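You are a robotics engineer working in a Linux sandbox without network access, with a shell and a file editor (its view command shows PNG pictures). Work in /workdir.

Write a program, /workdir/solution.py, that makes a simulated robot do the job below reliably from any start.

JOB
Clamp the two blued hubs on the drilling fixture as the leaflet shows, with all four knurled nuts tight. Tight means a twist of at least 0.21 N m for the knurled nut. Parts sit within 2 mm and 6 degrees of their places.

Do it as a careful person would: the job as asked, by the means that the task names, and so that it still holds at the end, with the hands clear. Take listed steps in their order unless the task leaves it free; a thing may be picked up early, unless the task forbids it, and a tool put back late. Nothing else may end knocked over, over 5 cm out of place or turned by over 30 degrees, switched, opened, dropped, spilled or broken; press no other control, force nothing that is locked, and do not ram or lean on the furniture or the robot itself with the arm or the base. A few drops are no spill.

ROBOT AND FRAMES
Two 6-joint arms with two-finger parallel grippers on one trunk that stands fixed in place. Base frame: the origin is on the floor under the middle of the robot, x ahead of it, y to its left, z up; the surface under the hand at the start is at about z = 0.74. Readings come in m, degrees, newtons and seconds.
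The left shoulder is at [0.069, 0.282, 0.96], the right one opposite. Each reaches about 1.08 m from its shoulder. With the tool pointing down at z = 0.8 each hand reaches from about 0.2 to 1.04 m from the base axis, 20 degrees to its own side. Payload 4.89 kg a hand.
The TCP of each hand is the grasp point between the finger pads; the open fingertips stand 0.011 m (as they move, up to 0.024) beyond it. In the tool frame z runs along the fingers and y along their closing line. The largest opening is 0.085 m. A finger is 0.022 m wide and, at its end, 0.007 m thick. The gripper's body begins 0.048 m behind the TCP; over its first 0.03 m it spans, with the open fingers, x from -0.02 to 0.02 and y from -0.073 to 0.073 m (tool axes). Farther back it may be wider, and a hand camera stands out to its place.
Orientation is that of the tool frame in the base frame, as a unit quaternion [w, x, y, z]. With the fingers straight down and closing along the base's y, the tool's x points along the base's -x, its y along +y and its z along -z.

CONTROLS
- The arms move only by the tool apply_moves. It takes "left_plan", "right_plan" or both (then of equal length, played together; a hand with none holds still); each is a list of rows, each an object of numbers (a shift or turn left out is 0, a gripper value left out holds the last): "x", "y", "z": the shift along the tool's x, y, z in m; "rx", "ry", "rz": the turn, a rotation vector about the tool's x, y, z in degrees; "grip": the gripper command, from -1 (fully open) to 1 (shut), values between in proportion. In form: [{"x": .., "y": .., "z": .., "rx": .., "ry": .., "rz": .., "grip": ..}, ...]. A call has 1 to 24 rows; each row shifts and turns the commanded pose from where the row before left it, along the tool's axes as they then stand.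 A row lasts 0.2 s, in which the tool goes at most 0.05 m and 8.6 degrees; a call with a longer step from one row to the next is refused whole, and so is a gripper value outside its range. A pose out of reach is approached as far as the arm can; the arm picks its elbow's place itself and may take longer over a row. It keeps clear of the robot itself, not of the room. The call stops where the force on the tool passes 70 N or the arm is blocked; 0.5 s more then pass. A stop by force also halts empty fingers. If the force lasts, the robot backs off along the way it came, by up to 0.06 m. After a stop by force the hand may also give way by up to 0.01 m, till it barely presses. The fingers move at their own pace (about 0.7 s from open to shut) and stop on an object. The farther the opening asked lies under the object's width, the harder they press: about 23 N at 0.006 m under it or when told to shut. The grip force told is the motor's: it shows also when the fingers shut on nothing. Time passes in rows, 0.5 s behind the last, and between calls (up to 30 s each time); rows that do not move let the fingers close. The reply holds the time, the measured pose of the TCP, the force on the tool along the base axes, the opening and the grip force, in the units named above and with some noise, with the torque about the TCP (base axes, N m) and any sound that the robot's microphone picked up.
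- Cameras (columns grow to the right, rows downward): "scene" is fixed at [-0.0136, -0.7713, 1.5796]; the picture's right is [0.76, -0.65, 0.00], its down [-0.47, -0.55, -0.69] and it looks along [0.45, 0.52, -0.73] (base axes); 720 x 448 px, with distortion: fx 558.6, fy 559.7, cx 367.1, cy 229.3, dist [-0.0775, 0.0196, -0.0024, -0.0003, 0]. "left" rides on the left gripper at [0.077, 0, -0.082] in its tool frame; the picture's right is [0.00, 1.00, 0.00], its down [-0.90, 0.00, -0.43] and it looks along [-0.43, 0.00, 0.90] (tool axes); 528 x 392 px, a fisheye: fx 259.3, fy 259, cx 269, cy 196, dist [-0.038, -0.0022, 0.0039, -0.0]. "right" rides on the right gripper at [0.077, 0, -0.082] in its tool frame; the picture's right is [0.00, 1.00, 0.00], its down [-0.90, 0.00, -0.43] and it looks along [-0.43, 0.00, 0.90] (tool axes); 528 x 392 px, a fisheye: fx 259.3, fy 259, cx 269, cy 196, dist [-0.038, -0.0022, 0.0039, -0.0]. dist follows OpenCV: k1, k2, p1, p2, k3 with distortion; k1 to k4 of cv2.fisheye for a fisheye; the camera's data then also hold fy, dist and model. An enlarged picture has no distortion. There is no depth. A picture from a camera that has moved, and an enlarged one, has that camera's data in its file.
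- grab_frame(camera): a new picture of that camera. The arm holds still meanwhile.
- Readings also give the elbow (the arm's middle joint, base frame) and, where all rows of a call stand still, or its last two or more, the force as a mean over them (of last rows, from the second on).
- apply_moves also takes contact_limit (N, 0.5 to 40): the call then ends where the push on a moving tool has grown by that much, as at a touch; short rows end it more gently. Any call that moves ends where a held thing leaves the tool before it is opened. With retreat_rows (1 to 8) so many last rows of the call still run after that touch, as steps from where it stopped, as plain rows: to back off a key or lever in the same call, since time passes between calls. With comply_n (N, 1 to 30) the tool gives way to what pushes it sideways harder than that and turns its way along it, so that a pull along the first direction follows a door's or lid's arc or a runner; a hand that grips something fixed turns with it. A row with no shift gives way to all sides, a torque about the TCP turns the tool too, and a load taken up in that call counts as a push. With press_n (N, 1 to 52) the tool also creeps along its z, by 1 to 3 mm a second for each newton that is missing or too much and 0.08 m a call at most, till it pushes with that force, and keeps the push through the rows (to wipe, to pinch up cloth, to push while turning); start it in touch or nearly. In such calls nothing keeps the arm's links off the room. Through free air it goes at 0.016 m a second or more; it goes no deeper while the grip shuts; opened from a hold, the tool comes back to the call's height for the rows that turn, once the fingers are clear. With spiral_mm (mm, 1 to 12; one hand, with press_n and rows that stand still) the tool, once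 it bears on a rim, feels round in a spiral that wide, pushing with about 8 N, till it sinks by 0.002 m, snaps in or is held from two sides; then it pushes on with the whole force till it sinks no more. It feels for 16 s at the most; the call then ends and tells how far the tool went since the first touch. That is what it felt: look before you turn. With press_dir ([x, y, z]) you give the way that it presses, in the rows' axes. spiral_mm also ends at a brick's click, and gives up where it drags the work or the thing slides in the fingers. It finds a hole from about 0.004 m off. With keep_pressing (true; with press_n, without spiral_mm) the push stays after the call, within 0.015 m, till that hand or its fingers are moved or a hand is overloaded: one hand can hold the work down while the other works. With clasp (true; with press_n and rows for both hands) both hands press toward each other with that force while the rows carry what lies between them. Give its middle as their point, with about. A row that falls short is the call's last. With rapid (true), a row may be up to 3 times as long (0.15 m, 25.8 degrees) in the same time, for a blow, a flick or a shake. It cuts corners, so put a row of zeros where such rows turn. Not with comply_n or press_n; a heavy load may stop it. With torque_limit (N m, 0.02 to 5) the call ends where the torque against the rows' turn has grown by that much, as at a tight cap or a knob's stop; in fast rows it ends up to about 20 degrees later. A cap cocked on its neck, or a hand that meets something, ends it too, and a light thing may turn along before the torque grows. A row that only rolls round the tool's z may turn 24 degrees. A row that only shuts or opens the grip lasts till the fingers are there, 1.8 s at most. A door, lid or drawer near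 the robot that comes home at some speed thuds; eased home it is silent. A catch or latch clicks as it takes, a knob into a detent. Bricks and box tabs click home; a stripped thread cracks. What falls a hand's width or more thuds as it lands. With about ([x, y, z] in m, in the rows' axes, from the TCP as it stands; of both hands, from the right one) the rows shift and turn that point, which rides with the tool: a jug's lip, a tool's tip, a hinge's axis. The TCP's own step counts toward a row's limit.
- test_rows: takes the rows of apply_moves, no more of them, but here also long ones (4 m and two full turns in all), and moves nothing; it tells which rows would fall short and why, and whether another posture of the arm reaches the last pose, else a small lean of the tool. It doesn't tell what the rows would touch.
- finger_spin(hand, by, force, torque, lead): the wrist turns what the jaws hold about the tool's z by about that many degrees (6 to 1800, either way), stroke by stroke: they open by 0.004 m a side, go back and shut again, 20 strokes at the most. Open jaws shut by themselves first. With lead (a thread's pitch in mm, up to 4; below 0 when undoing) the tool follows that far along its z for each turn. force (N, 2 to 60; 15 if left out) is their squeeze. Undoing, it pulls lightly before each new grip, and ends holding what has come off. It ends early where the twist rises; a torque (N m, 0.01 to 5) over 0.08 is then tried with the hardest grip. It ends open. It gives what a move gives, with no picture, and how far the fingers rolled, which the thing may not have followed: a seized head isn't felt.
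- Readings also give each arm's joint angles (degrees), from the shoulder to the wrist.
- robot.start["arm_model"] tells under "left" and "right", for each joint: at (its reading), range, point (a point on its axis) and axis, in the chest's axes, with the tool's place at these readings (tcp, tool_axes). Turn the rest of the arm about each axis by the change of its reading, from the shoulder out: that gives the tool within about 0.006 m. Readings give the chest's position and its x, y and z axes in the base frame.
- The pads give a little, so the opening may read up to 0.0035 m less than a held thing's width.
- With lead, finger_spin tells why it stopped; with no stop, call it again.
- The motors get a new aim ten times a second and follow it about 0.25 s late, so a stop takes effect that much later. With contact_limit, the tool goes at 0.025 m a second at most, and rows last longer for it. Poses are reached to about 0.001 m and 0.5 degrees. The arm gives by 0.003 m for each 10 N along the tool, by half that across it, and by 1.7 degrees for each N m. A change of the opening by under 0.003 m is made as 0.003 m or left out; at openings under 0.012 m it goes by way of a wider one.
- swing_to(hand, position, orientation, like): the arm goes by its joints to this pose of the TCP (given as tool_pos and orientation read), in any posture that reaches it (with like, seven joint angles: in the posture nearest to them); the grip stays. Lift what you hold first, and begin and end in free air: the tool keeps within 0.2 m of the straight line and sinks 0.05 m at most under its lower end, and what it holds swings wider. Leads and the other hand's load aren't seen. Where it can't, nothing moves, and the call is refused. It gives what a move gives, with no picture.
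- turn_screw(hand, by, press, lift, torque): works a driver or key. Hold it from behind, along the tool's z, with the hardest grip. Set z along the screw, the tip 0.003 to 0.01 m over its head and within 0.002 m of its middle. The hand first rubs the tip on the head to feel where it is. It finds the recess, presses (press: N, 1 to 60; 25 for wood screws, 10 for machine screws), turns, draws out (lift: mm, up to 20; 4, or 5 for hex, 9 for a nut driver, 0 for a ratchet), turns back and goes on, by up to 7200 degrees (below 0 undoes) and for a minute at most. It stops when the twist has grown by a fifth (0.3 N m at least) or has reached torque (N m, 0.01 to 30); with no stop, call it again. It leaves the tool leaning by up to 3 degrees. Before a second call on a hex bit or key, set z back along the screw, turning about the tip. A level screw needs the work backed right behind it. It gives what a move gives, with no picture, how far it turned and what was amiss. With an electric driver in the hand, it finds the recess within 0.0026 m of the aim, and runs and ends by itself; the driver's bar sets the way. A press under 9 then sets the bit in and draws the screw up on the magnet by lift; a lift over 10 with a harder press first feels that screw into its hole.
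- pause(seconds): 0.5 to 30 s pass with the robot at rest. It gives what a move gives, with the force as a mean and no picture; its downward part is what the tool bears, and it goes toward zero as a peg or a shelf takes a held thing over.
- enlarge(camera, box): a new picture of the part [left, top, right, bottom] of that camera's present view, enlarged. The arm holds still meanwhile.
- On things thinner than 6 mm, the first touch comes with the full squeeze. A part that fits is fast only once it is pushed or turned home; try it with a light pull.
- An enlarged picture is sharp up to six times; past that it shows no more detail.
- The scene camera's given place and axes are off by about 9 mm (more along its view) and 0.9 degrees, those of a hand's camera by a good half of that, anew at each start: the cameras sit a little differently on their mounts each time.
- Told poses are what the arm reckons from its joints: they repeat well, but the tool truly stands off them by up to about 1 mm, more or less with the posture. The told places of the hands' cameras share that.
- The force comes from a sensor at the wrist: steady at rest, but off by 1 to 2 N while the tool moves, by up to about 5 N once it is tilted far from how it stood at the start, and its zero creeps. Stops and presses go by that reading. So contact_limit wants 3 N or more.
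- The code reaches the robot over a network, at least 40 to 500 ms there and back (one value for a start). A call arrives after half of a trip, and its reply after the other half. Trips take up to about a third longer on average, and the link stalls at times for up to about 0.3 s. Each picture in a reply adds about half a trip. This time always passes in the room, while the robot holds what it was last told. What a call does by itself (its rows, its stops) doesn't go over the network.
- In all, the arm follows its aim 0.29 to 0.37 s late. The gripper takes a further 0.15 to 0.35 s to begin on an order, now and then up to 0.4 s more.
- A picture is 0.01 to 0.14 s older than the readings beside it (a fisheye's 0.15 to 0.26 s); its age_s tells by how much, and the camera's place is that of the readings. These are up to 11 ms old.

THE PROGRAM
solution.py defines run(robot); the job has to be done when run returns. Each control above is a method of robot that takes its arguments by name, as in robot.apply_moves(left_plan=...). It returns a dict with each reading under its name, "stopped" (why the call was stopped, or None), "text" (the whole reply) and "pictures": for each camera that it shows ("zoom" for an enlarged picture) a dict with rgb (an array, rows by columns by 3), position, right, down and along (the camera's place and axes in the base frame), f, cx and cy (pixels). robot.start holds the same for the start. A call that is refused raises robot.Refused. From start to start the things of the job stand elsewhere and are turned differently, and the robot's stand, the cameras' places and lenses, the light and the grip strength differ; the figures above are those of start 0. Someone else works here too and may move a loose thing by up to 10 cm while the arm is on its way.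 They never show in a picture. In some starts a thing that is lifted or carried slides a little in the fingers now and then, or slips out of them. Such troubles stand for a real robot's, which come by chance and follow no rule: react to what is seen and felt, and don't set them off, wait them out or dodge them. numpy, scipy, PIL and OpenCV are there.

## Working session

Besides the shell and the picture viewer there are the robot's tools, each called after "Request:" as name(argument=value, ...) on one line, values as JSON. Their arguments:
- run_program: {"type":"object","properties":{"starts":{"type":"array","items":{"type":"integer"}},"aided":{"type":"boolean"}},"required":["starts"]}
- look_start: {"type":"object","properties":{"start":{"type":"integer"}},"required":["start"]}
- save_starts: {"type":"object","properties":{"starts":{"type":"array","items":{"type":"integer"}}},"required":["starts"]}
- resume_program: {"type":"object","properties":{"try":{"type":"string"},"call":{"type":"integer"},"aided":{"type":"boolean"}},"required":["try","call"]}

Start 0 reads:
time_s: 0.0
left_tool_pos: [0.6652, 0.3243, 1.0331]
left_orientation: [0.0, -0.001, 1.0, 0.0]
left_force: [0.0, 0.0, 0.0]
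left_moment: [0.0, 0.0, 0.0]
left_grip_width: 0.0852
left_grip_force: 0.1
left_joint angles: [-3.7, 16.0, 0.0, 87.8, 103.8, 90.0, -3.6]
left_elbow: [0.1772, 0.4211, 1.3689]
right_tool_pos: [0.5365, -0.163, 1.0714]
right_orientation: [0.0, 0.0, 1.0, 0.0]
right_force: [0.0, 0.0, 0.0]
right_moment: [0.0, 0.0, 0.0]
right_grip_width: 0.0852
right_grip_force: 0.1
right_joint angles: [14.0, 5.2, 0.0, 95.0, 100.2, 90.0, 14.0]
right_elbow: [0.096, -0.404, 1.3832]
chest position: [0.0001, -0.0002, 0.9601]
chest axes: [[1.0, 0.0, 0.0], [0.0, 1.0, 0.0], [0.0, 0.0, 1.0]]
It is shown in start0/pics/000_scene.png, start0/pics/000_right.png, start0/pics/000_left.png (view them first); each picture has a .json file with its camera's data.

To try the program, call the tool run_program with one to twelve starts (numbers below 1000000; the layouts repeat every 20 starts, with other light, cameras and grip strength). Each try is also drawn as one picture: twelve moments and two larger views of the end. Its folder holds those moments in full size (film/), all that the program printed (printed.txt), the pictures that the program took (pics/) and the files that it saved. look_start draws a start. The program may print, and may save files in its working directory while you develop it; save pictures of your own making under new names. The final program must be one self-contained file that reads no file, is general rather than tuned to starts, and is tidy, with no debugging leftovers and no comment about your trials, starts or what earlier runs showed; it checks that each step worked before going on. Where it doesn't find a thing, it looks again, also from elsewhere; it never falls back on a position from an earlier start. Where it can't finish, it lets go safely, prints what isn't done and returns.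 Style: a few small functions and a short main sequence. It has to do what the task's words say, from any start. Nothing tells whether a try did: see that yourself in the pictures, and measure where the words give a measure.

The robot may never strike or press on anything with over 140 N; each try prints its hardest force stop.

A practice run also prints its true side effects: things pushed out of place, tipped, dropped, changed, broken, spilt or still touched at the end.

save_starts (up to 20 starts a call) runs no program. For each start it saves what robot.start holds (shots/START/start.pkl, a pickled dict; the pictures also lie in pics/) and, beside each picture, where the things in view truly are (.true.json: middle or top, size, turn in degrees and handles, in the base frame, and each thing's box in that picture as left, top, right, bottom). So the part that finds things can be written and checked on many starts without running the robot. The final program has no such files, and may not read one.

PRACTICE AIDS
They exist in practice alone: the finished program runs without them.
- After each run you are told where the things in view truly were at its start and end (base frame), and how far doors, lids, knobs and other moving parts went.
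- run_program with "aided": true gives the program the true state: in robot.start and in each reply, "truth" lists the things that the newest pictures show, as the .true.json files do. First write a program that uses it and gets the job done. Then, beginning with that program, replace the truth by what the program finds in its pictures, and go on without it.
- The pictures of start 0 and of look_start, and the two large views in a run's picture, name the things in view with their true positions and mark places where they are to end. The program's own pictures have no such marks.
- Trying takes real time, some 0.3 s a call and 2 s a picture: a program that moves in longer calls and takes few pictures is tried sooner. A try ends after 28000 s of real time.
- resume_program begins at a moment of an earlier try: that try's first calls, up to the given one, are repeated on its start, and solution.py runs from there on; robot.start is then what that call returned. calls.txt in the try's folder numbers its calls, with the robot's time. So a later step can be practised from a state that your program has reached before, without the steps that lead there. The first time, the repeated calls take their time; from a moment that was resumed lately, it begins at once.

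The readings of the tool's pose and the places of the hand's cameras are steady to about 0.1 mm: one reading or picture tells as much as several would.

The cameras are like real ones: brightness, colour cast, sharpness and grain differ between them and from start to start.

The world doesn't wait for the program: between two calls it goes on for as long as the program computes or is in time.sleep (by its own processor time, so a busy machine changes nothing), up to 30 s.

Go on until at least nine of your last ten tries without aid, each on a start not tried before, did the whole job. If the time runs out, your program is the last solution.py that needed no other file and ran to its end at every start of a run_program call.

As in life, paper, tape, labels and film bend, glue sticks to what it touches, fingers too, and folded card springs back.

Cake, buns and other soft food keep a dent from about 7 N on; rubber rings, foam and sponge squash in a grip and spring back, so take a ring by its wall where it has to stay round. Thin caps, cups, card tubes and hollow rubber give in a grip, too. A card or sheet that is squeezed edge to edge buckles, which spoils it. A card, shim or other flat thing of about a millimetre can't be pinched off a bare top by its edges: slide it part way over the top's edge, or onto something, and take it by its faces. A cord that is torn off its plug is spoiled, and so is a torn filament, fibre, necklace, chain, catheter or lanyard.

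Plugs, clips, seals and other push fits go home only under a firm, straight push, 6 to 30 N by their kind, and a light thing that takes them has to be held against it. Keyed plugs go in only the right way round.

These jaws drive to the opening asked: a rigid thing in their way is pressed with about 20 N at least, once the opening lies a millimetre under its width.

```bash
cd /workdir; ls -laR . | head -50; cat start0/pics/*.json; nproc; free -g; python3 --version
```

```text
.:
total 16
drwxr-xr-x  4 agent agent 4096 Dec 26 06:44 .
drwxr-xr-x 22 root  root  4096 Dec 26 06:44 ..
drwxr-xr-x  2 agent agent 4096 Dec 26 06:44 pics
drwxr-xr-x  3 agent agent 4096 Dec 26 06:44 start0

./pics:
total 8
drwxr-xr-x 2 agent agent 4096 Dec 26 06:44 .
drwxr-xr-x 4 agent agent 4096 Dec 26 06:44 ..

./start0:
total 12
drwxr-xr-x 3 agent agent 4096 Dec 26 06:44 .
drwxr-xr-x 4 agent agent 4096 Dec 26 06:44 ..
drwxr-xr-x 2 agent agent 4096 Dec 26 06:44 pics

./start0/pics:
total 1144
drwxr-xr-x 2 agent agent   4096 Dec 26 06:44 .
drwxr-xr-x 3 agent agent   4096 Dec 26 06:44 ..
-rw-r--r-- 1 agent agent    266 Jan  1  1970 000_left.json
-rw-r--r-- 1 agent agent 325119 Jan  1  1970 000_left.png
-rw-r--r-- 1 agent agent    266 Jan  1  1970 000_right.json
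-rw-r--r-- 1 agent agent 348046 Jan  1  1970 000_right.png
-rw-r--r-- 1 agent agent    275 Jan  1  1970 000_scene.json
-rw-r--r-- 1 agent agent 473003 Jan  1  1970 000_scene.png
{"position": [0.588, 0.3245, 1.1145], "right": [0.0005, 1.0, -0.0006], "down": [0.9028, -0.0002, 0.43], "along": [0.43, -0.0007, -0.9028], "f": 259.3, "cx": 269.0, "cy": 196.0, "fy": 259.0, "dist": [-0.038, -0.0022, 0.0039, -0.0], "model": "fisheye", "age_s": 0.216}{"position": [0.4598, -0.1629, 1.1535], "right": [0.0016, 1.0, -0.0], "down": [0.903, -0.0015, 0.4296], "along": [0.4296, -0.0007, -0.903], "f": 259.3, "cx": 269.0, "cy": 196.0, "fy": 259.0, "dist": [-0.038, -0.0022, 0.0039, -0.0], "model": "fisheye", "age_s": 0.23}{"position": [-0.0136, -0.7713, 1.5796], "right": [0.759, -0.6511, 0.0], "down": [-0.4735, -0.5519, -0.6864], "along": [0.447, 0.521, -0.7272], "f": 558.6, "cx": 367.1, "cy": 229.3, "fy": 559.7, "dist": [-0.0775, 0.0196, -0.0024, -0.0003, 0], "model": "radial", "age_s": 0.1}2
               total        used        free      shared  buff/cache   available
Mem:               3           0           3           0           0           3
Swap:              0           0           0
Python 3.13.15
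```

View /workdir/start0/pics/000_scene.png

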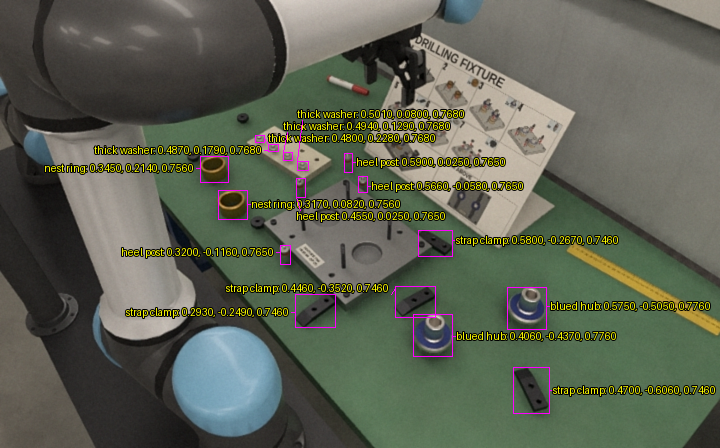

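View /workdir/start0/pics/000_right.png

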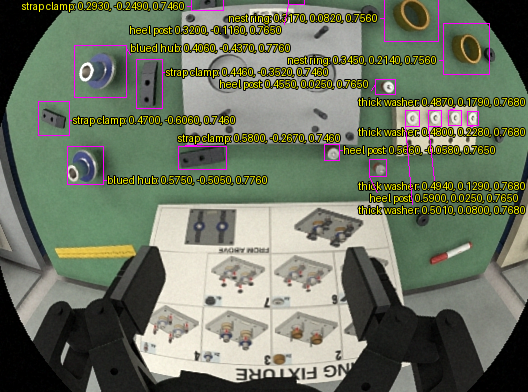

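View /workdir/start0/pics/000_left.png

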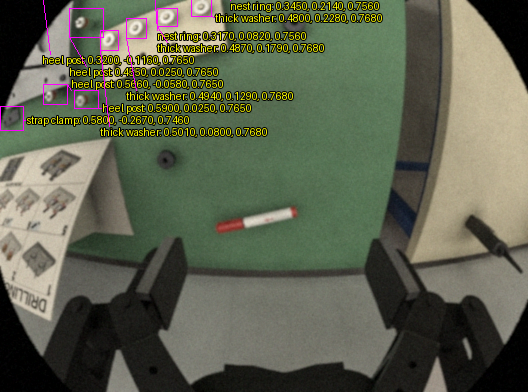

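Request:
save_starts(starts=[0,1,2,3,4,5,6,7,8,9,10,11,12,13,14,15,16,17,18,19])

```text
shots/0: start.pkl, pics/000_scene.true.json, pics/000_right.true.json, pics/000_left.true.json
shots/1: start.pkl, pics/000_scene.true.json, pics/000_right.true.json, pics/000_left.true.json
shots/2: start.pkl, pics/000_scene.true.json, pics/000_right.true.json, pics/000_left.true.json
shots/3: start.pkl, pics/000_scene.true.json, pics/000_right.true.json, pics/000_left.true.json
shots/4: start.pkl, pics/000_scene.true.json, pics/000_right.true.json, pics/000_left.true.json
shots/5: start.pkl, pics/000_scene.true.json, pics/000_right.true.json, pics/000_left.true.json
shots/6: start.pkl, pics/000_scene.true.json, pics/000_right.true.json, pics/000_left.true.json
shots/7: start.pkl, pics/000_scene.true.json, pics/000_right.true.json, pics/000_left.true.json
shots/8: start.pkl, pics/000_scene.true.json, pics/000_right.true.json, pics/000_left.true.json
shots/9: start.pkl, pics/000_scene.true.json, pics/000_right.true.json, pics/000_left.true.json
shots/10: start.pkl, pics/000_scene.true.json, pics/000_right.true.json, pics/000_left.true.json
shots/11: start.pkl, pics/000_scene.true.json, pics/000_right.true.json, pics/000_left.true.json
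shots/12: start.pkl, pics/000_scene.true.json, pics/000_right.true.json, pics/000_left.true.json
shots/13: start.pkl, pics/000_scene.true.json, pics/000_right.true.json, pics/000_left.true.json
shots/14: start.pkl, pics/000_scene.true.json, pics/000_right.true.json, pics/000_left.true.json
shots/15: start.pkl, pics/000_scene.true.json, pics/000_right.true.json, pics/000_left.true.json
shots/16: start.pkl, pics/000_scene.true.json, pics/000_right.true.json, pics/000_left.true.json
shots/17: start.pkl, pics/000_scene.true.json, pics/000_right.true.json, pics/000_left.true.json
shots/18: start.pkl, pics/000_scene.true.json, pics/000_right.true.json, pics/000_left.true.json
shots/19: start.pkl, pics/000_scene.true.json, pics/000_right.true.json, pics/000_left.true.json
```

```bash
cd /workdir; cat > solution.py <<'EOF'
import numpy as np
from PIL import Image
def run(robot):
    print(robot.start.keys())
    print(robot.start.get('text'))
    print(robot.start['arm_model'])
    print(robot.start.get('truth'))
    for i,(cam,box) in enumerate([('scene',[370,20,590,250]),('scene',[380,30,490,140]),('scene',[470,70,580,180]),('scene',[400,120,520,240]),('right',[120,195,410,390]),('right',[150,195,280,290]),('right',[260,195,400,290]),('scene',[250,170,450,320])]):
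        r=robot.enlarge(camera=cam,box=box)
        p=r['pictures']['zoom']
        print({k:(v if k!='rgb' else v.shape) for k,v in p.items()})
        print(r['text'])
        Image.fromarray(p['rgb']).save(f'z{i}.png')
EOF
```

```text
(no output)
```

Request:
run_program(starts=[0], aided=true)

```text
start 0: the program ran to its end; ended at 5 s after 8 calls; force stops 0; side effects: none; picture: runs/002_start0/film.png
truly, at the start (base frame, m): nest ring middle [0.317, 0.082, 0.756], turned -56.0 degrees; blued hub middle [0.406, -0.437, 0.776], turned -52.0 degrees; nest ring middle [0.345, 0.214, 0.756], turned -92.0 degrees; blued hub middle [0.575, -0.505, 0.776], turned -22.0 degrees; heel post middle [0.566, -0.058, 0.765], turned 69.0 degrees; strap clamp middle [0.293, -0.249, 0.746], turned -87.0 degrees; thick washer middle [0.48, 0.228, 0.768], turned -82.0 degrees; heel post middle [0.32, -0.116, 0.765], turned -83.0 degrees; strap clamp middle [0.58, -0.267, 0.746], turned -173.0 degrees; thick washer middle [0.487, 0.179, 0.768], turned -82.0 degrees; heel post middle [0.455, 0.025, 0.765], turned -13.0 degrees; strap clamp middle [0.446, -0.352, 0.746], turned -97.0 degrees; thick washer middle [0.494, 0.129, 0.768], turned -82.0 degrees; heel post middle [0.59, 0.025, 0.765], turned -20.0 degrees; strap clamp middle [0.47, -0.606, 0.746], turned 155.0 degrees; thick washer middle [0.501, 0.08, 0.768], turned -82.0 degrees
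truly, at the end (base frame, m): nest ring middle [0.317, 0.082, 0.756], turned -56.0 degrees; blued hub middle [0.406, -0.437, 0.776], turned -52.0 degrees; nest ring middle [0.345, 0.214, 0.756], turned -92.0 degrees; blued hub middle [0.575, -0.505, 0.776], turned -22.0 degrees; heel post middle [0.566, -0.058, 0.765], turned 69.0 degrees; strap clamp middle [0.293, -0.249, 0.746], turned -87.0 degrees; thick washer middle [0.48, 0.228, 0.768], turned -82.0 degrees; heel post middle [0.32, -0.116, 0.765], turned -83.0 degrees; strap clamp middle [0.58, -0.267, 0.746], turned -173.0 degrees; thick washer middle [0.487, 0.179, 0.768], turned -82.0 degrees; heel post middle [0.455, 0.025, 0.765], turned -13.0 degrees; strap clamp middle [0.446, -0.352, 0.746], turned -97.0 degrees; thick washer middle [0.494, 0.129, 0.768], turned -82.0 degrees; heel post middle [0.59, 0.025, 0.765], turned -20.0 degrees; strap clamp middle [0.47, -0.606, 0.746], turned 155.0 degrees; thick washer middle [0.501, 0.08, 0.768], turned -82.0 degrees
0, 'foot_top_z': [0.766, 0.771]}]
{'position': array([-0.0136, -0.7713,  1.5796]), 'right': array([ 0.759 , -0.6511,  0.    ]), 'down': array([-0.4735, -0.5519, -0.6864]), 'along': array([ 0.447 ,  0.521 , -0.7272]), 'f': 1074.1, 'cx': 138.2, 'cy': 409.2, 'age_s': 0.117, 'rgb': (450, 720, 3)}
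1.92 times; it has an f, cx and cy of its own
{'position': array([-0.0136, -0.7713,  1.5796]), 'right': array([ 0.759 , -0.6511,  0.    ]), 'down': array([-0.4735, -0.5519, -0.6864]), 'along': array([ 0.447 ,  0.521 , -0.7272]), 'f': 2247.8, 'cx': 83.5, 'cy': 808.9, 'age_s': 0.111, 'rgb': (450, 720, 3)}
4.02 times; it has an f, cx and cy of its own
{'position': array([-0.0136, -0.7713,  1.5796]), 'right': array([ 0.759 , -0.6511,  0.    ]), 'down': array([-0.4735, -0.5519, -0.6864]), 'along': array([ 0.447 ,  0.521 , -0.7272]), 'f': 2244.3, 'cx': -282.2, 'cy': 647.8, 'age_s': 0.108, 'rgb': (450, 720, 3)}
4.02 times; it has an f, cx and cy of its own
{'position': array([-0.0136, -0.7713,  1.5796]), 'right': array([ 0.759 , -0.6511,  0.    ]), 'down': array([-0.4735, -0.5519, -0.6864]), 'along': array([ 0.447 ,  0.521 , -0.7272]), 'f': 2083.7, 'cx': 11.2, 'cy': 409.3, 'age_s': 0.122, 'rgb': (450, 720, 3)}
3.73 times; it has an f, cx and cy of its own
{'position': array([ 0.4598, -0.1629,  1.1535]), 'right': array([ 0.0016,  1.    , -0.    ]), 'down': array([ 0.903 , -0.0014,  0.4296]), 'along': array([ 4.296e-01, -7.000e-04, -9.030e-01]), 'f': 303.5, 'cx': 274.3, 'cy': 85.6, 'age_s': 0.226, 'rgb': (528, 528, 3)}
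1.17 times; it has an f, cx and cy of its own
{'position': array([ 0.4598, -0.1629,  1.1535]), 'right': array([ 0.0016,  1.    , -0.    ]), 'down': array([ 0.903 , -0.0014,  0.4296]), 'along': array([ 4.296e-01, -7.000e-04, -9.030e-01]), 'f': 920.5, 'cx': 486.6, 'cy': 73.4, 'age_s': 0.22, 'rgb': (528, 528, 3)}
3.55 times; it has an f, cx and cy of its own
{'position': array([ 0.4598, -0.1629,  1.1535]), 'right': array([ 0.0016,  1.    , -0.    ]), 'down': array([ 0.903 , -0.0014,  0.4296]), 'along': array([ 4.296e-01, -7.000e-04, -9.030e-01]), 'f': 837.0, 'cx': 30.3, 'cy': 87.0, 'age_s': 0.234, 'rgb': (528, 528, 3)}
3.23 times; it has an f, cx and cy of its own
{'position': array([-0.0136, -0.7713,  1.5796]), 'right': array([ 0.759 , -0.6511,  0.    ]), 'down': array([-0.4735, -0.5519, -0.6864]), 'along': array([ 0.447 ,  0.521 , -0.7272]), 'f': 1669.4, 'cx': 411.5, 'cy': 177.3, 'age_s': 0.097, 'rgb': (450, 720, 3)}
2.99 times; it has an f, cx and cy of its own
```

```bash
cd /workdir; ls -R runs | head -60; head -c 14000 runs/002_start0/printed.txt
```

```text
runs:
002_start0

runs/002_start0:
calls.txt
film
film.png
pics
printed.txt
solution.py
z0.png
z1.png
z2.png
z3.png
z4.png
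z5.png
z6.png
z7.png

runs/002_start0/film:
00_0s.png
01_0s.png
02_0s.png
03_0s.png
04_0s.png
05_0s.png
06_5s.png
07_5s.png
08_5s.png
09_5s.png
10_5s.png
11_5s.png

runs/002_start0/pics:
000_left.json
000_left.png
000_right.json
000_right.png
000_scene.json
000_scene.png
001_zoom.json
001_zoom.png
002_zoom.json
002_zoom.png
003_zoom.json
003_zoom.png
004_zoom.json
004_zoom.png
005_zoom.json
005_zoom.png
006_zoom.json
006_zoom.png
007_zoom.json
007_zoom.png
008_zoom.json
008_zoom.png
dict_keys(['stopped', 'text', 'time_s', 'left_tool_pos', 'left_orientation', 'left_force', 'left_moment', 'left_grip_width', 'left_grip_force', 'left_joint angles', 'left_elbow', 'right_tool_pos', 'right_orientation', 'right_force', 'right_moment', 'right_grip_width', 'right_grip_force', 'right_joint angles', 'right_elbow', 'chest position', 'chest axes', 'truth', 'pictures', 'arm_model'])
time_s: 0.0
left_tool_pos: [0.6652, 0.3243, 1.0331]
left_orientation: [0.0, -0.001, 1.0, 0.0]
left_force: [0.0, 0.0, 0.0]
left_moment: [0.0, 0.0, 0.0]
left_grip_width: 0.0852
left_grip_force: 0.1
left_joint angles: [-3.7, 16.0, 0.0, 87.8, 103.8, 90.0, -3.6]
left_elbow: [0.1772, 0.4211, 1.3689]
right_tool_pos: [0.5365, -0.163, 1.0714]
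right_orientation: [0.0, 0.0, 1.0, 0.0]
right_force: [0.0, 0.0, 0.0]
right_moment: [0.0, 0.0, 0.0]
right_grip_width: 0.0852
right_grip_force: 0.1
right_joint angles: [14.0, 5.2, 0.0, 95.0, 100.2, 90.0, 14.0]
right_elbow: [0.096, -0.404, 1.3832]
chest position: [0.0001, -0.0002, 0.9601]
chest axes: [[1.0, 0.0, 0.0], [0.0, 1.0, 0.0], [0.0, 0.0, 1.0]]
{'left': {'at': [-3.67, 15.99, 0.0, 87.79, 103.79, 89.98, -3.6], 'range': [[-170.0, 170.0], [-95.0, 112.0], [0.0, 0.0], [2.0, 164.0], [-66.0, 273.0], [-170.0, 170.0], [-175.0, 175.0]], 'point': [[0.06, 0.42, 0.0], [0.0688, 0.2823, 0.0], [0.0688, 0.2823, 0.0], [0.1773, 0.4205, 0.4085], [0.5572, 0.4449, 0.3152], [0.5654, 0.3182, 0.3152], [0.6652, 0.3246, 0.2152]], 'axis': [[0.0, 0.0, -1.0], [-0.0641, 0.9979, 0.0], [0.0, 0.0, 0.0], [-0.0641, 0.9979, 0.0], [0.0641, -0.9979, 0.0], [0.9979, 0.0641, 0.0002], [-0.0002, 0.0004, 1.0]], 'slides': [False, False, False, False, False, False, False], 'tcp': [0.6652, 0.3245, 0.0731], 'tool_axes': [[-1.0, -0.0013, -0.0002], [-0.0013, 1.0, -0.0004], [0.0002, -0.0004, -1.0]]}, 'right': {'at': [14.01, 5.22, 0.0, 95.02, 100.22, 90.0, 14.0], 'range': [[-170.0, 170.0], [-95.0, 112.0], [0.0, 0.0], [2.0, 164.0], [-66.0, 273.0], [-170.0, 170.0], [-175.0, 175.0]], 'point': [[0.06, -0.42, 0.0], [0.0266, -0.2861, 0.0], [0.0266, -0.2861, 0.0], [0.0958, -0.4039, 0.4232], [0.4701, -0.3105, 0.3535], [0.4393, -0.1873, 0.3535], [0.5363, -0.1631, 0.2535]], 'axis': [[0.0, 0.0, 1.0], [-0.2421, 0.9703, 0.0], [0.0, 0.0, 0.0], [-0.2421, 0.9703, 0.0], [0.2421, -0.9703, 0.0], [-0.9703, -0.2421, 0.0003], [-0.0003, -0.0001, -1.0]], 'slides': [False, False, False, False, False, False, False], 'tcp': [0.5363, -0.1631, 0.1115], 'tool_axes': [[-1.0, -0.0002, 0.0003], [-0.0002, 1.0, -0.0001], [-0.0003, -0.0001, -1.0]]}}
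[{'name': 'nest ring', 'centre': [0.317, 0.082, 0.756], 'size': [0.058, 0.058, 0.032], 'yaw': -56.0, 'tilt': 0, 'foot_top_z': [0.74, 0.772]}, {'name': 'blued hub', 'centre': [0.406, -0.437, 0.776], 'size': [0.066, 0.066, 0.072], 'yaw': -52.0, 'tilt': 0, 'foot_top_z': [0.74, 0.812]}, {'name': 'nest ring', 'centre': [0.345, 0.214, 0.756], 'size': [0.058, 0.058, 0.032], 'yaw': -92.0, 'tilt': 0, 'foot_top_z': [0.74, 0.772]}, {'name': 'blued hub', 'centre': [0.575, -0.505, 0.776], 'size': [0.066, 0.066, 0.072], 'yaw': -22.0, 'tilt': 0, 'foot_top_z': [0.74, 0.812]}, {'name': 'heel post', 'centre': [0.566, -0.058, 0.765], 'size': [0.018, 0.018, 0.05], 'yaw': 69.0, 'tilt': 0, 'foot_top_z': [0.74, 0.79]}, {'name': 'strap clamp', 'centre': [0.293, -0.249, 0.746], 'size': [0.025, 0.076, 0.012], 'yaw': -87.0, 'tilt': 0, 'foot_top_z': [0.74, 0.752]}, {'name': 'thick washer', 'centre': [0.48, 0.228, 0.768], 'size': [0.023, 0.023, 0.005], 'yaw': -82.0, 'tilt': 0, 'foot_top_z': [0.766, 0.771]}, {'name': 'heel post', 'centre': [0.32, -0.116, 0.765], 'size': [0.018, 0.018, 0.05], 'yaw': -83.0, 'tilt': 0, 'foot_top_z': [0.74, 0.79]}, {'name': 'strap clamp', 'centre': [0.58, -0.267, 0.746], 'size': [0.025, 0.076, 0.012], 'yaw': -173.0, 'tilt': 0, 'foot_top_z': [0.74, 0.752]}, {'name': 'thick washer', 'centre': [0.487, 0.179, 0.768], 'size': [0.023, 0.023, 0.005], 'yaw': -82.0, 'tilt': 0, 'foot_top_z': [0.766, 0.771]}, {'name': 'heel post', 'centre': [0.455, 0.025, 0.765], 'size': [0.018, 0.018, 0.05], 'yaw': -13.0, 'tilt': 0, 'foot_top_z': [0.74, 0.79]}, {'name': 'strap clamp', 'centre': [0.446, -0.352, 0.746], 'size': [0.025, 0.076, 0.012], 'yaw': -97.0, 'tilt': 0, 'foot_top_z': [0.74, 0.752]}, {'name': 'thick washer', 'centre': [0.494, 0.129, 0.768], 'size': [0.023, 0.023, 0.005], 'yaw':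 -82.0, 'tilt': 0, 'foot_top_z': [0.766, 0.771]}, {'name': 'heel post', 'centre': [0.59, 0.025, 0.765], 'size': [0.018, 0.018, 0.05], 'yaw': -20.0, 'tilt': 0, 'foot_top_z': [0.74, 0.79]}, {'name': 'strap clamp', 'centre': [0.47, -0.606, 0.746], 'size': [0.025, 0.076, 0.012], 'yaw': 155.0, 'tilt': 0, 'foot_top_z': [0.74, 0.752]}, {'name': 'thick washer', 'centre': [0.501, 0.08, 0.768], 'size': [0.023, 0.023, 0.005], 'yaw': -82.0, 'tilt': 0, 'foot_top_z': [0.766, 0.771]}]
{'position': array([-0.0136, -0.7713,  1.5796]), 'right': array([ 0.759 , -0.6511,  0.    ]), 'down': array([-0.4735, -0.5519, -0.6864]), 'along': array([ 0.447 ,  0.521 , -0.7272]), 'f': 1074.1, 'cx': 138.2, 'cy': 409.2, 'age_s': 0.117, 'rgb': (450, 720, 3)}
1.92 times; it has an f, cx and cy of its own
{'position': array([-0.0136, -0.7713,  1.5796]), 'right': array([ 0.759 , -0.6511,  0.    ]), 'down': array([-0.4735, -0.5519, -0.6864]), 'along': array([ 0.447 ,  0.521 , -0.7272]), 'f': 2247.8, 'cx': 83.5, 'cy': 808.9, 'age_s': 0.111, 'rgb': (450, 720, 3)}
4.02 times; it has an f, cx and cy of its own
{'position': array([-0.0136, -0.7713,  1.5796]), 'right': array([ 0.759 , -0.6511,  0.    ]), 'down': array([-0.4735, -0.5519, -0.6864]), 'along': array([ 0.447 ,  0.521 , -0.7272]), 'f': 2244.3, 'cx': -282.2, 'cy': 647.8, 'age_s': 0.108, 'rgb': (450, 720, 3)}
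4.02 times; it has an f, cx and cy of its own
{'position': array([-0.0136, -0.7713,  1.5796]), 'right': array([ 0.759 , -0.6511,  0.    ]), 'down': array([-0.4735, -0.5519, -0.6864]), 'along': array([ 0.447 ,  0.521 , -0.7272]), 'f': 2083.7, 'cx': 11.2, 'cy': 409.3, 'age_s': 0.122, 'rgb': (450, 720, 3)}
3.73 times; it has an f, cx and cy of its own
{'position': array([ 0.4598, -0.1629,  1.1535]), 'right': array([ 0.0016,  1.    , -0.    ]), 'down': array([ 0.903 , -0.0014,  0.4296]), 'along': array([ 4.296e-01, -7.000e-04, -9.030e-01]), 'f': 303.5, 'cx': 274.3, 'cy': 85.6, 'age_s': 0.226, 'rgb': (528, 528, 3)}
1.17 times; it has an f, cx and cy of its own
{'position': array([ 0.4598, -0.1629,  1.1535]), 'right': array([ 0.0016,  1.    , -0.    ]), 'down': array([ 0.903 , -0.0014,  0.4296]), 'along': array([ 4.296e-01, -7.000e-04, -9.030e-01]), 'f': 920.5, 'cx': 486.6, 'cy': 73.4, 'age_s': 0.22, 'rgb': (528, 528, 3)}
3.55 times; it has an f, cx and cy of its own
{'position': array([ 0.4598, -0.1629,  1.1535]), 'right': array([ 0.0016,  1.    , -0.    ]), 'down': array([ 0.903 , -0.0014,  0.4296]), 'along': array([ 4.296e-01, -7.000e-04, -9.030e-01]), 'f': 837.0, 'cx': 30.3, 'cy': 87.0, 'age_s': 0.234, 'rgb': (528, 528, 3)}
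3.23 times; it has an f, cx and cy of its own
{'position': array([-0.0136, -0.7713,  1.5796]), 'right': array([ 0.759 , -0.6511,  0.    ]), 'down': array([-0.4735, -0.5519, -0.6864]), 'along': array([ 0.447 ,  0.521 , -0.7272]), 'f': 1669.4, 'cx': 411.5, 'cy': 177.3, 'age_s': 0.097, 'rgb': (450, 720, 3)}
2.99 times; it has an f, cx and cy of its own
```

View /workdir/runs/002_start0/z0.png

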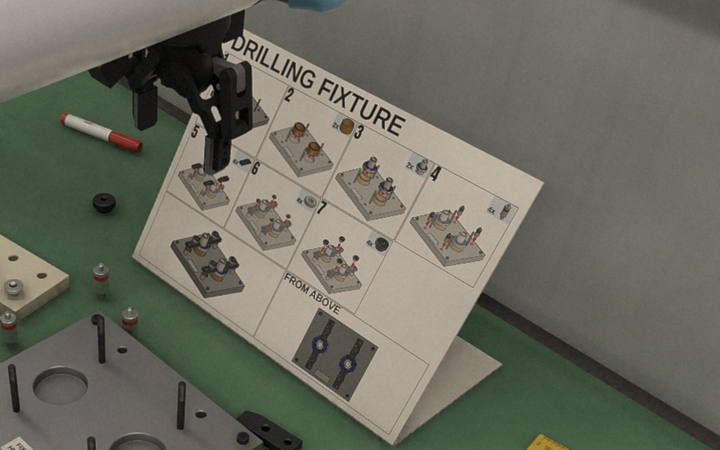

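View /workdir/runs/002_start0/z4.png

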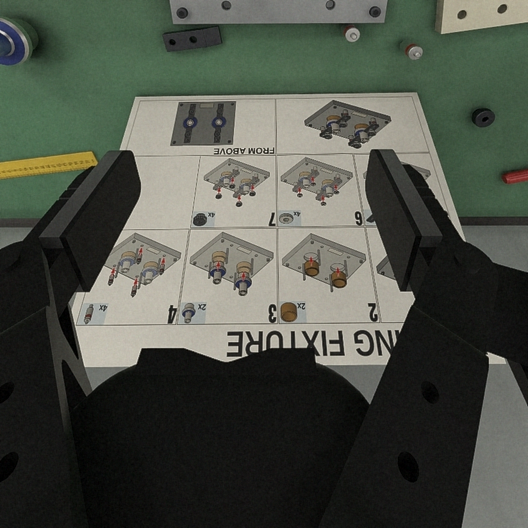

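View /workdir/runs/002_start0/z7.png

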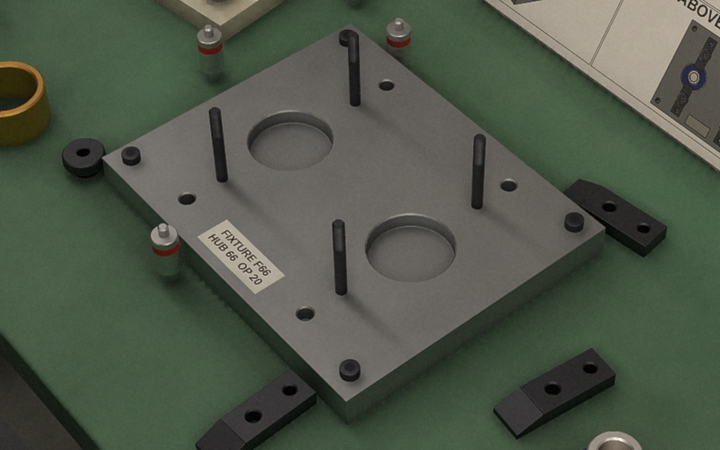

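View /workdir/runs/002_start0/film.png

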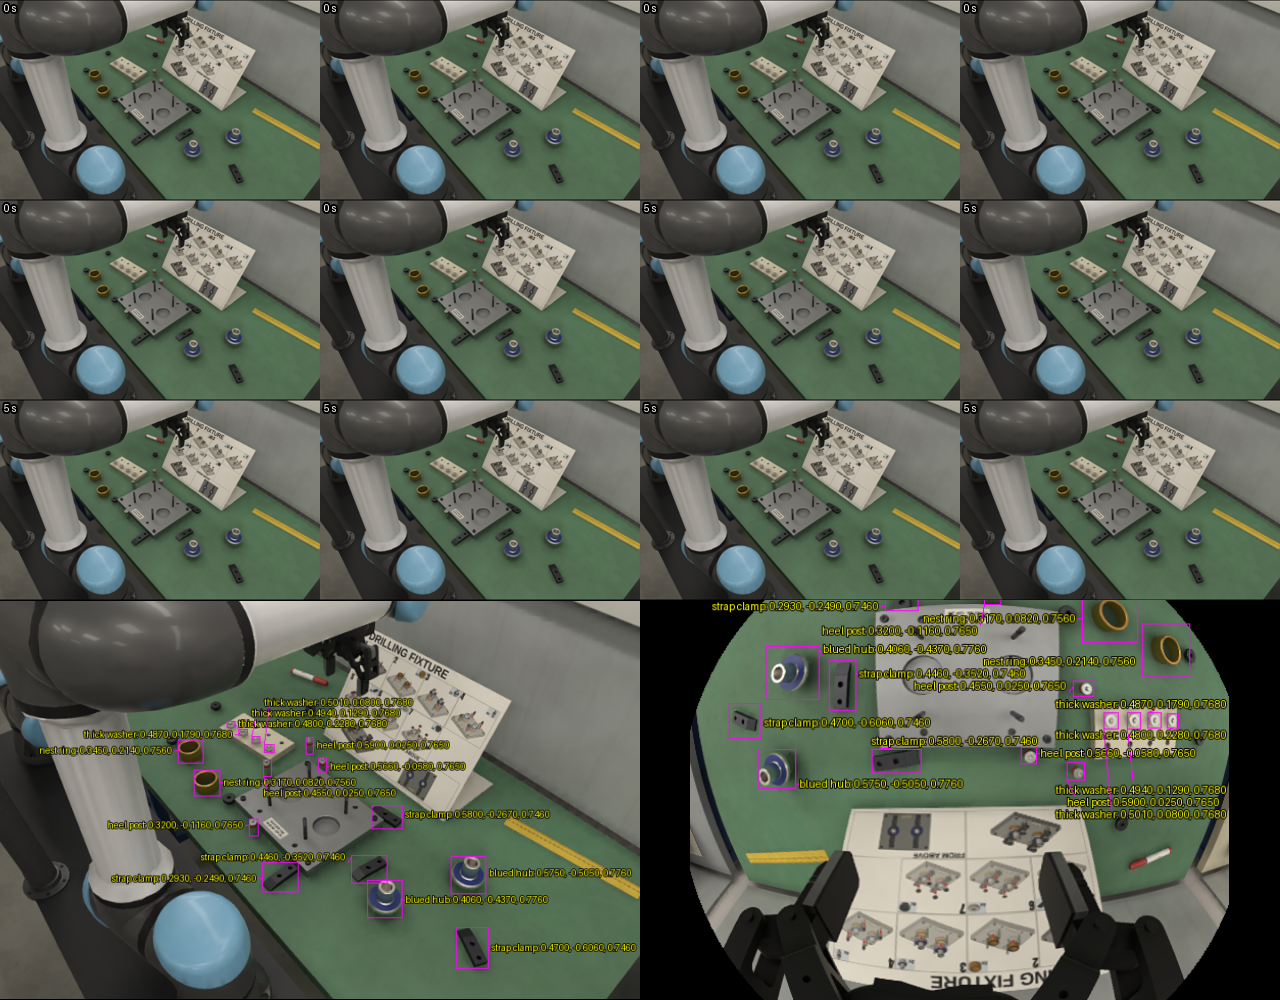

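```bash
cd /workdir; ls shots/0 shots/0/pics; cat shots/0/pics/000_scene.true.json | head -c 1500; python3 -c "
import pickle, numpy as np
from PIL import Image
for cam in ['scene','right','left']:
  for g in range(0,20,6):
    ims=[pickle.load(open(f'shots/{s}/start.pkl','rb'))['pictures'][cam]['rgb'] for s in range(g,min(20,g+6))]
    while len(ims)<6: ims.append(np.zeros_like(ims[0]))
    if cam=='scene': M=np.vstack([np.hstack(ims[i:i+2]) for i in (0,2,4)])
    else: M=np.vstack([np.hstack(ims[i:i+3]) for i in (0,3)])
    Image.fromarray(M).save(f'/tmp/m_{cam}_{g}.png')
for s in range(20):
    d=pickle.load(open(f'shots/{s}/start.pkl','rb'))
    print(s,d['left_tool_pos'],d['right_tool_pos'],d['left_orientation'],d['right_orientation'],d['chest position'],d['pictures']['scene']['position'], {k:v['rgb'].shape for k,v in d['pictures'].items()}, d['pictures']['right']['f'], d['pictures']['left']['f'])
"
```

```text
shots/0:
pics
start.pkl

shots/0/pics:
000_left.json
000_left.png
000_left.true.json
000_right.json
000_right.png
000_right.true.json
000_scene.json
000_scene.png
000_scene.true.json
{"time_s": 0.0, "things": [{"name": "nest ring", "centre": [0.317, 0.082, 0.756], "size": [0.058, 0.058, 0.032], "yaw": -56.0, "tilt": 0, "foot_top_z": [0.74, 0.772], "box": [218, 190, 247, 219]}, {"name": "blued hub", "centre": [0.406, -0.437, 0.776], "size": [0.066, 0.066, 0.072], "yaw": -52.0, "tilt": 0, "foot_top_z": [0.74, 0.812], "box": [413, 314, 452, 356]}, {"name": "nest ring", "centre": [0.345, 0.214, 0.756], "size": [0.058, 0.058, 0.032], "yaw": -92.0, "tilt": 0, "foot_top_z": [0.74, 0.772], "box": [200, 156, 228, 182]}, {"name": "blued hub", "centre": [0.575, -0.505, 0.776], "size": [0.066, 0.066, 0.072], "yaw": -22.0, "tilt": 0, "foot_top_z": [0.74, 0.812], "box": [507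, 287, 546, 329]}, {"name": "heel post", "centre": [0.566, -0.058, 0.765], "size": [0.018, 0.018, 0.05], "yaw": 69.0, "tilt": 0, "foot_top_z": [0.74, 0.79], "box": [358, 176, 367, 192]}, {"name": "strap clamp", "centre": [0.293, -0.249, 0.746], "size": [0.025, 0.076, 0.012], "yaw": -87.0, "tilt": 0, "foot_top_z": [0.74, 0.752], "box": [295, 294, 335, 327]}, {"name": "thick washer", "centre": [0.48, 0.228, 0.768], "size": [0.023, 0.023, 0.005], "yaw": -82.0, "tilt": 0, "foot_top_z": [0.766, 0.771], "box": [255, 135, 264, 142]}, {"name": "heel post", "centre": [0.32, -0.116, 0.765], "size": [0.018, 0.018, 0.05], "yaw": -83.0, "tilt": 0, "foot_top_z": [0.74, 0.79], "box": [280, 245, 290, 264]}, {"name": "strap clamp", "centre": [0.58, -0.267, 0.746], "size": [0.025, 0.076, 0.012], "yaw": -173.0, "tilt"0 [0.6652, 0.3243, 1.0331] [0.5365, -0.163, 1.0714] [0.0, -0.001, 1.0, 0.0] [0.0, 0.0, 1.0, 0.0] [0.0001, -0.0002, 0.9601] [-0.0136 -0.7713  1.5796] {'scene': (448, 720, 3), 'right': (392, 528, 3), 'left': (392, 528, 3)} 259.3 259.3
1 [0.5425, 0.2492, 1.0721] [0.578, -0.2627, 1.0571] [0.0, 0.0, 1.0, 0.0] [0.0, -0.001, 1.0, 0.0] [0.0001, -0.0001, 0.9601] [-0.0601 -0.7165  1.4849] {'scene': (448, 720, 3), 'right': (392, 528, 3), 'left': (392, 528, 3)} 259.3 259.3
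2 [0.5246, 0.1982, 1.0239] [0.624, -0.3454, 1.0807] [0.0, 0.0, 1.0, 0.0] [0.0, -0.001, 1.0, 0.0] [-0.0, 0.0001, 0.9598] [ 0.1854 -0.7893  1.5417] {'scene': (448, 720, 3), 'right': (392, 528, 3), 'left': (392, 528, 3)} 259.3 259.3
3 [0.5881, 0.4467, 1.0657] [0.6296, -0.1801, 1.03] [0.0, 0.0, 1.0, 0.0] [0.0, 0.003, 1.0, 0.003] [0.0, 0.0002, 0.9601] [-0.0476 -0.7203  1.5023] {'scene': (448, 720, 3), 'right': (392, 528, 3), 'left': (392, 528, 3)} 259.3 259.3
4 [0.5545, 0.4212, 1.1213] [0.5511, -0.1037, 1.1165] [0.001, 0.0, 1.0, -0.001] [0.0, 0.0, 1.0, 0.0] [-0.0, -0.0001, 0.96] [ 0.0826 -0.0512  1.8785] {'scene': (448, 720, 3), 'right': (392, 528, 3), 'left': (392, 528, 3)} 259.3 259.3
5 [0.559, 0.2935, 1.0468] [0.5692, -0.2168, 1.1027] [0.0, -0.001, 1.0, 0.0] [0.0, 0.0, 1.0, 0.0] [0.0001, -0.0, 0.96] [0.1953 0.0511 1.8457] {'scene': (448, 720, 3), 'right': (392, 528, 3), 'left': (392, 528, 3)} 259.3 259.3
6 [0.5855, 0.3008, 1.1131] [0.6404, -0.2542, 1.0718] [0.0, 0.0, 1.0, 0.0] [0.0, 0.0, 1.0, 0.0] [0.0001, -0.0, 0.96] [ 2.5130e-01 -1.2000e-03  1.8932e+00] {'scene': (448, 720, 3), 'right': (392, 528, 3), 'left': (392, 528, 3)} 259.3 259.3
7 [0.5005, 0.2547, 1.0927] [0.5072, -0.2389, 1.1027] [0.0, -0.002, 1.0, 0.0] [0.001, -0.001, 1.0, 0.0] [0.0002, -0.0, 0.9599] [0.1001 0.7351 1.474 ] {'scene': (448, 720, 3), 'right': (392, 528, 3), 'left': (392, 528, 3)} 259.3 259.3
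8 [0.6889, 0.3066, 1.0313] [0.5593, -0.2552, 1.1222] [0.0, 0.0, 1.0, 0.0] [0.0, 0.001, 1.0, 0.0] [-0.0002, -0.0, 0.96] [0.2241 0.3663 1.6427] {'scene': (448, 720, 3), 'right': (392, 528, 3), 'left': (392, 528, 3)} 259.3 259.3
9 [0.5391, 0.3787, 1.1177] [0.5375, -0.1583, 1.0833] [0.0, 0.0, 1.0, 0.0] [0.0, 0.0, 1.0, 0.0] [-0.0, 0.0002, 0.96] [-0.2914  1.2629  1.8008] {'scene': (448, 720, 3), 'right': (392, 528, 3), 'left': (392, 528, 3)} 259.3 259.3
10 [0.5637, 0.3515, 1.0394] [0.5537, -0.0888, 1.1128] [0.0, 0.0, 1.0, 0.0] [0.0, 0.0, 1.0, 0.0] [0.0, 0.0001, 0.9603] [ 0.0874 -0.8617  1.4859] {'scene': (448, 720, 3), 'right': (392, 528, 3), 'left': (392, 528, 3)} 259.3 259.3
11 [0.5804, 0.3545, 1.1061] [0.539, -0.1541, 1.0242] [-0.001, 0.0, 1.0, 0.001] [0.0, 0.0, 1.0, 0.0] [0.0001, 0.0001, 0.96] [0.2738 1.0907 1.6629] {'scene': (448, 720, 3), 'right': (392, 528, 3), 'left': (392, 528, 3)} 259.3 259.3
12 [0.5547, 0.4201, 1.1215] [0.5491, -0.113, 1.0955] [0.0, 0.0, 1.0, 0.0] [0.001, 0.0, 1.0, 0.001] [0.0001, -0.0001, 0.9601] [0.1045 0.2185 1.8742] {'scene': (448, 720, 3), 'right': (392, 528, 3), 'left': (392, 528, 3)} 259.3 259.3
13 [0.5725, 0.3215, 1.0523] [0.5161, -0.2188, 1.0292] [-0.001, 0.0, 1.0, 0.0] [0.001, 0.0, 1.0, 0.0] [0.0001, 0.0002, 0.96] [ 0.2758 -0.8955  1.4722] {'scene': (448, 720, 3), 'right': (392, 528, 3), 'left': (392, 528, 3)} 259.3 259.3
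14 [0.5242, 0.199, 1.0377] [0.5212, -0.2085, 1.0904] [0.0, 0.0, 1.0, 0.0] [0.0, 0.002, 1.0, -0.001] [0.0, 0.0001, 0.9601] [ 0.0862 -0.7939  1.491 ] {'scene': (448, 720, 3), 'right': (392, 528, 3), 'left': (392, 528, 3)} 259.3 259.3
15 [0.5537, 0.2925, 1.109] [0.6166, -0.2803, 1.0879] [0.0, 0.0, 1.0, 0.0] [-0.001, 0.001, 1.0, 0.0] [0.0002, -0.0001, 0.96] [ 0.1368 -0.8195  1.5045] {'scene': (448, 720, 3), 'right': (392, 528, 3), 'left': (392, 528, 3)} 259.3 259.3
16 [0.4959, 0.4713, 1.0594] [0.5451, -0.1295, 1.0262] [0.001, 0.0, 1.0, 0.0] [0.0, 0.0, 1.0, 0.0] [0.0, 0.0001, 0.9602] [0.1817 0.0582 1.9113] {'scene': (448, 720, 3), 'right': (392, 528, 3), 'left': (392, 528, 3)} 259.3 259.3
17 [0.6675, 0.4143, 1.0286] [0.5456, -0.1285, 1.1045] [0.0, 0.0, 1.0, 0.0] [0.0, 0.0, 1.0, 0.0] [0.0003, 0.0002, 0.9601] [-0.0115 -0.708   1.5642] {'scene': (448, 720, 3), 'right': (392, 528, 3), 'left': (392, 528, 3)} 259.3 259.3
18 [0.6565, 0.2724, 1.0434] [0.582, -0.1745, 1.0556] [0.0, 0.0, 1.0, 0.0] [0.0, 0.0, 1.0, -0.001] [0.0001, -0.0002, 0.9598] [ 0.1039 -1.1077  1.0979] {'scene': (448, 720, 3), 'right': (392, 528, 3), 'left': (392, 528, 3)} 259.3 259.3
19 [0.5042, 0.5051, 1.0574] [0.4737, -0.0268, 1.1141] [-0.001, -0.001, 1.0, -0.001] [0.0, 0.0, 1.0, 0.0] [0.0, 0.0001, 0.9599] [0.1088 0.2341 1.9371] {'scene': (448, 720, 3), 'right': (392, 528, 3), 'left': (392, 528, 3)} 259.3 259.3
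```

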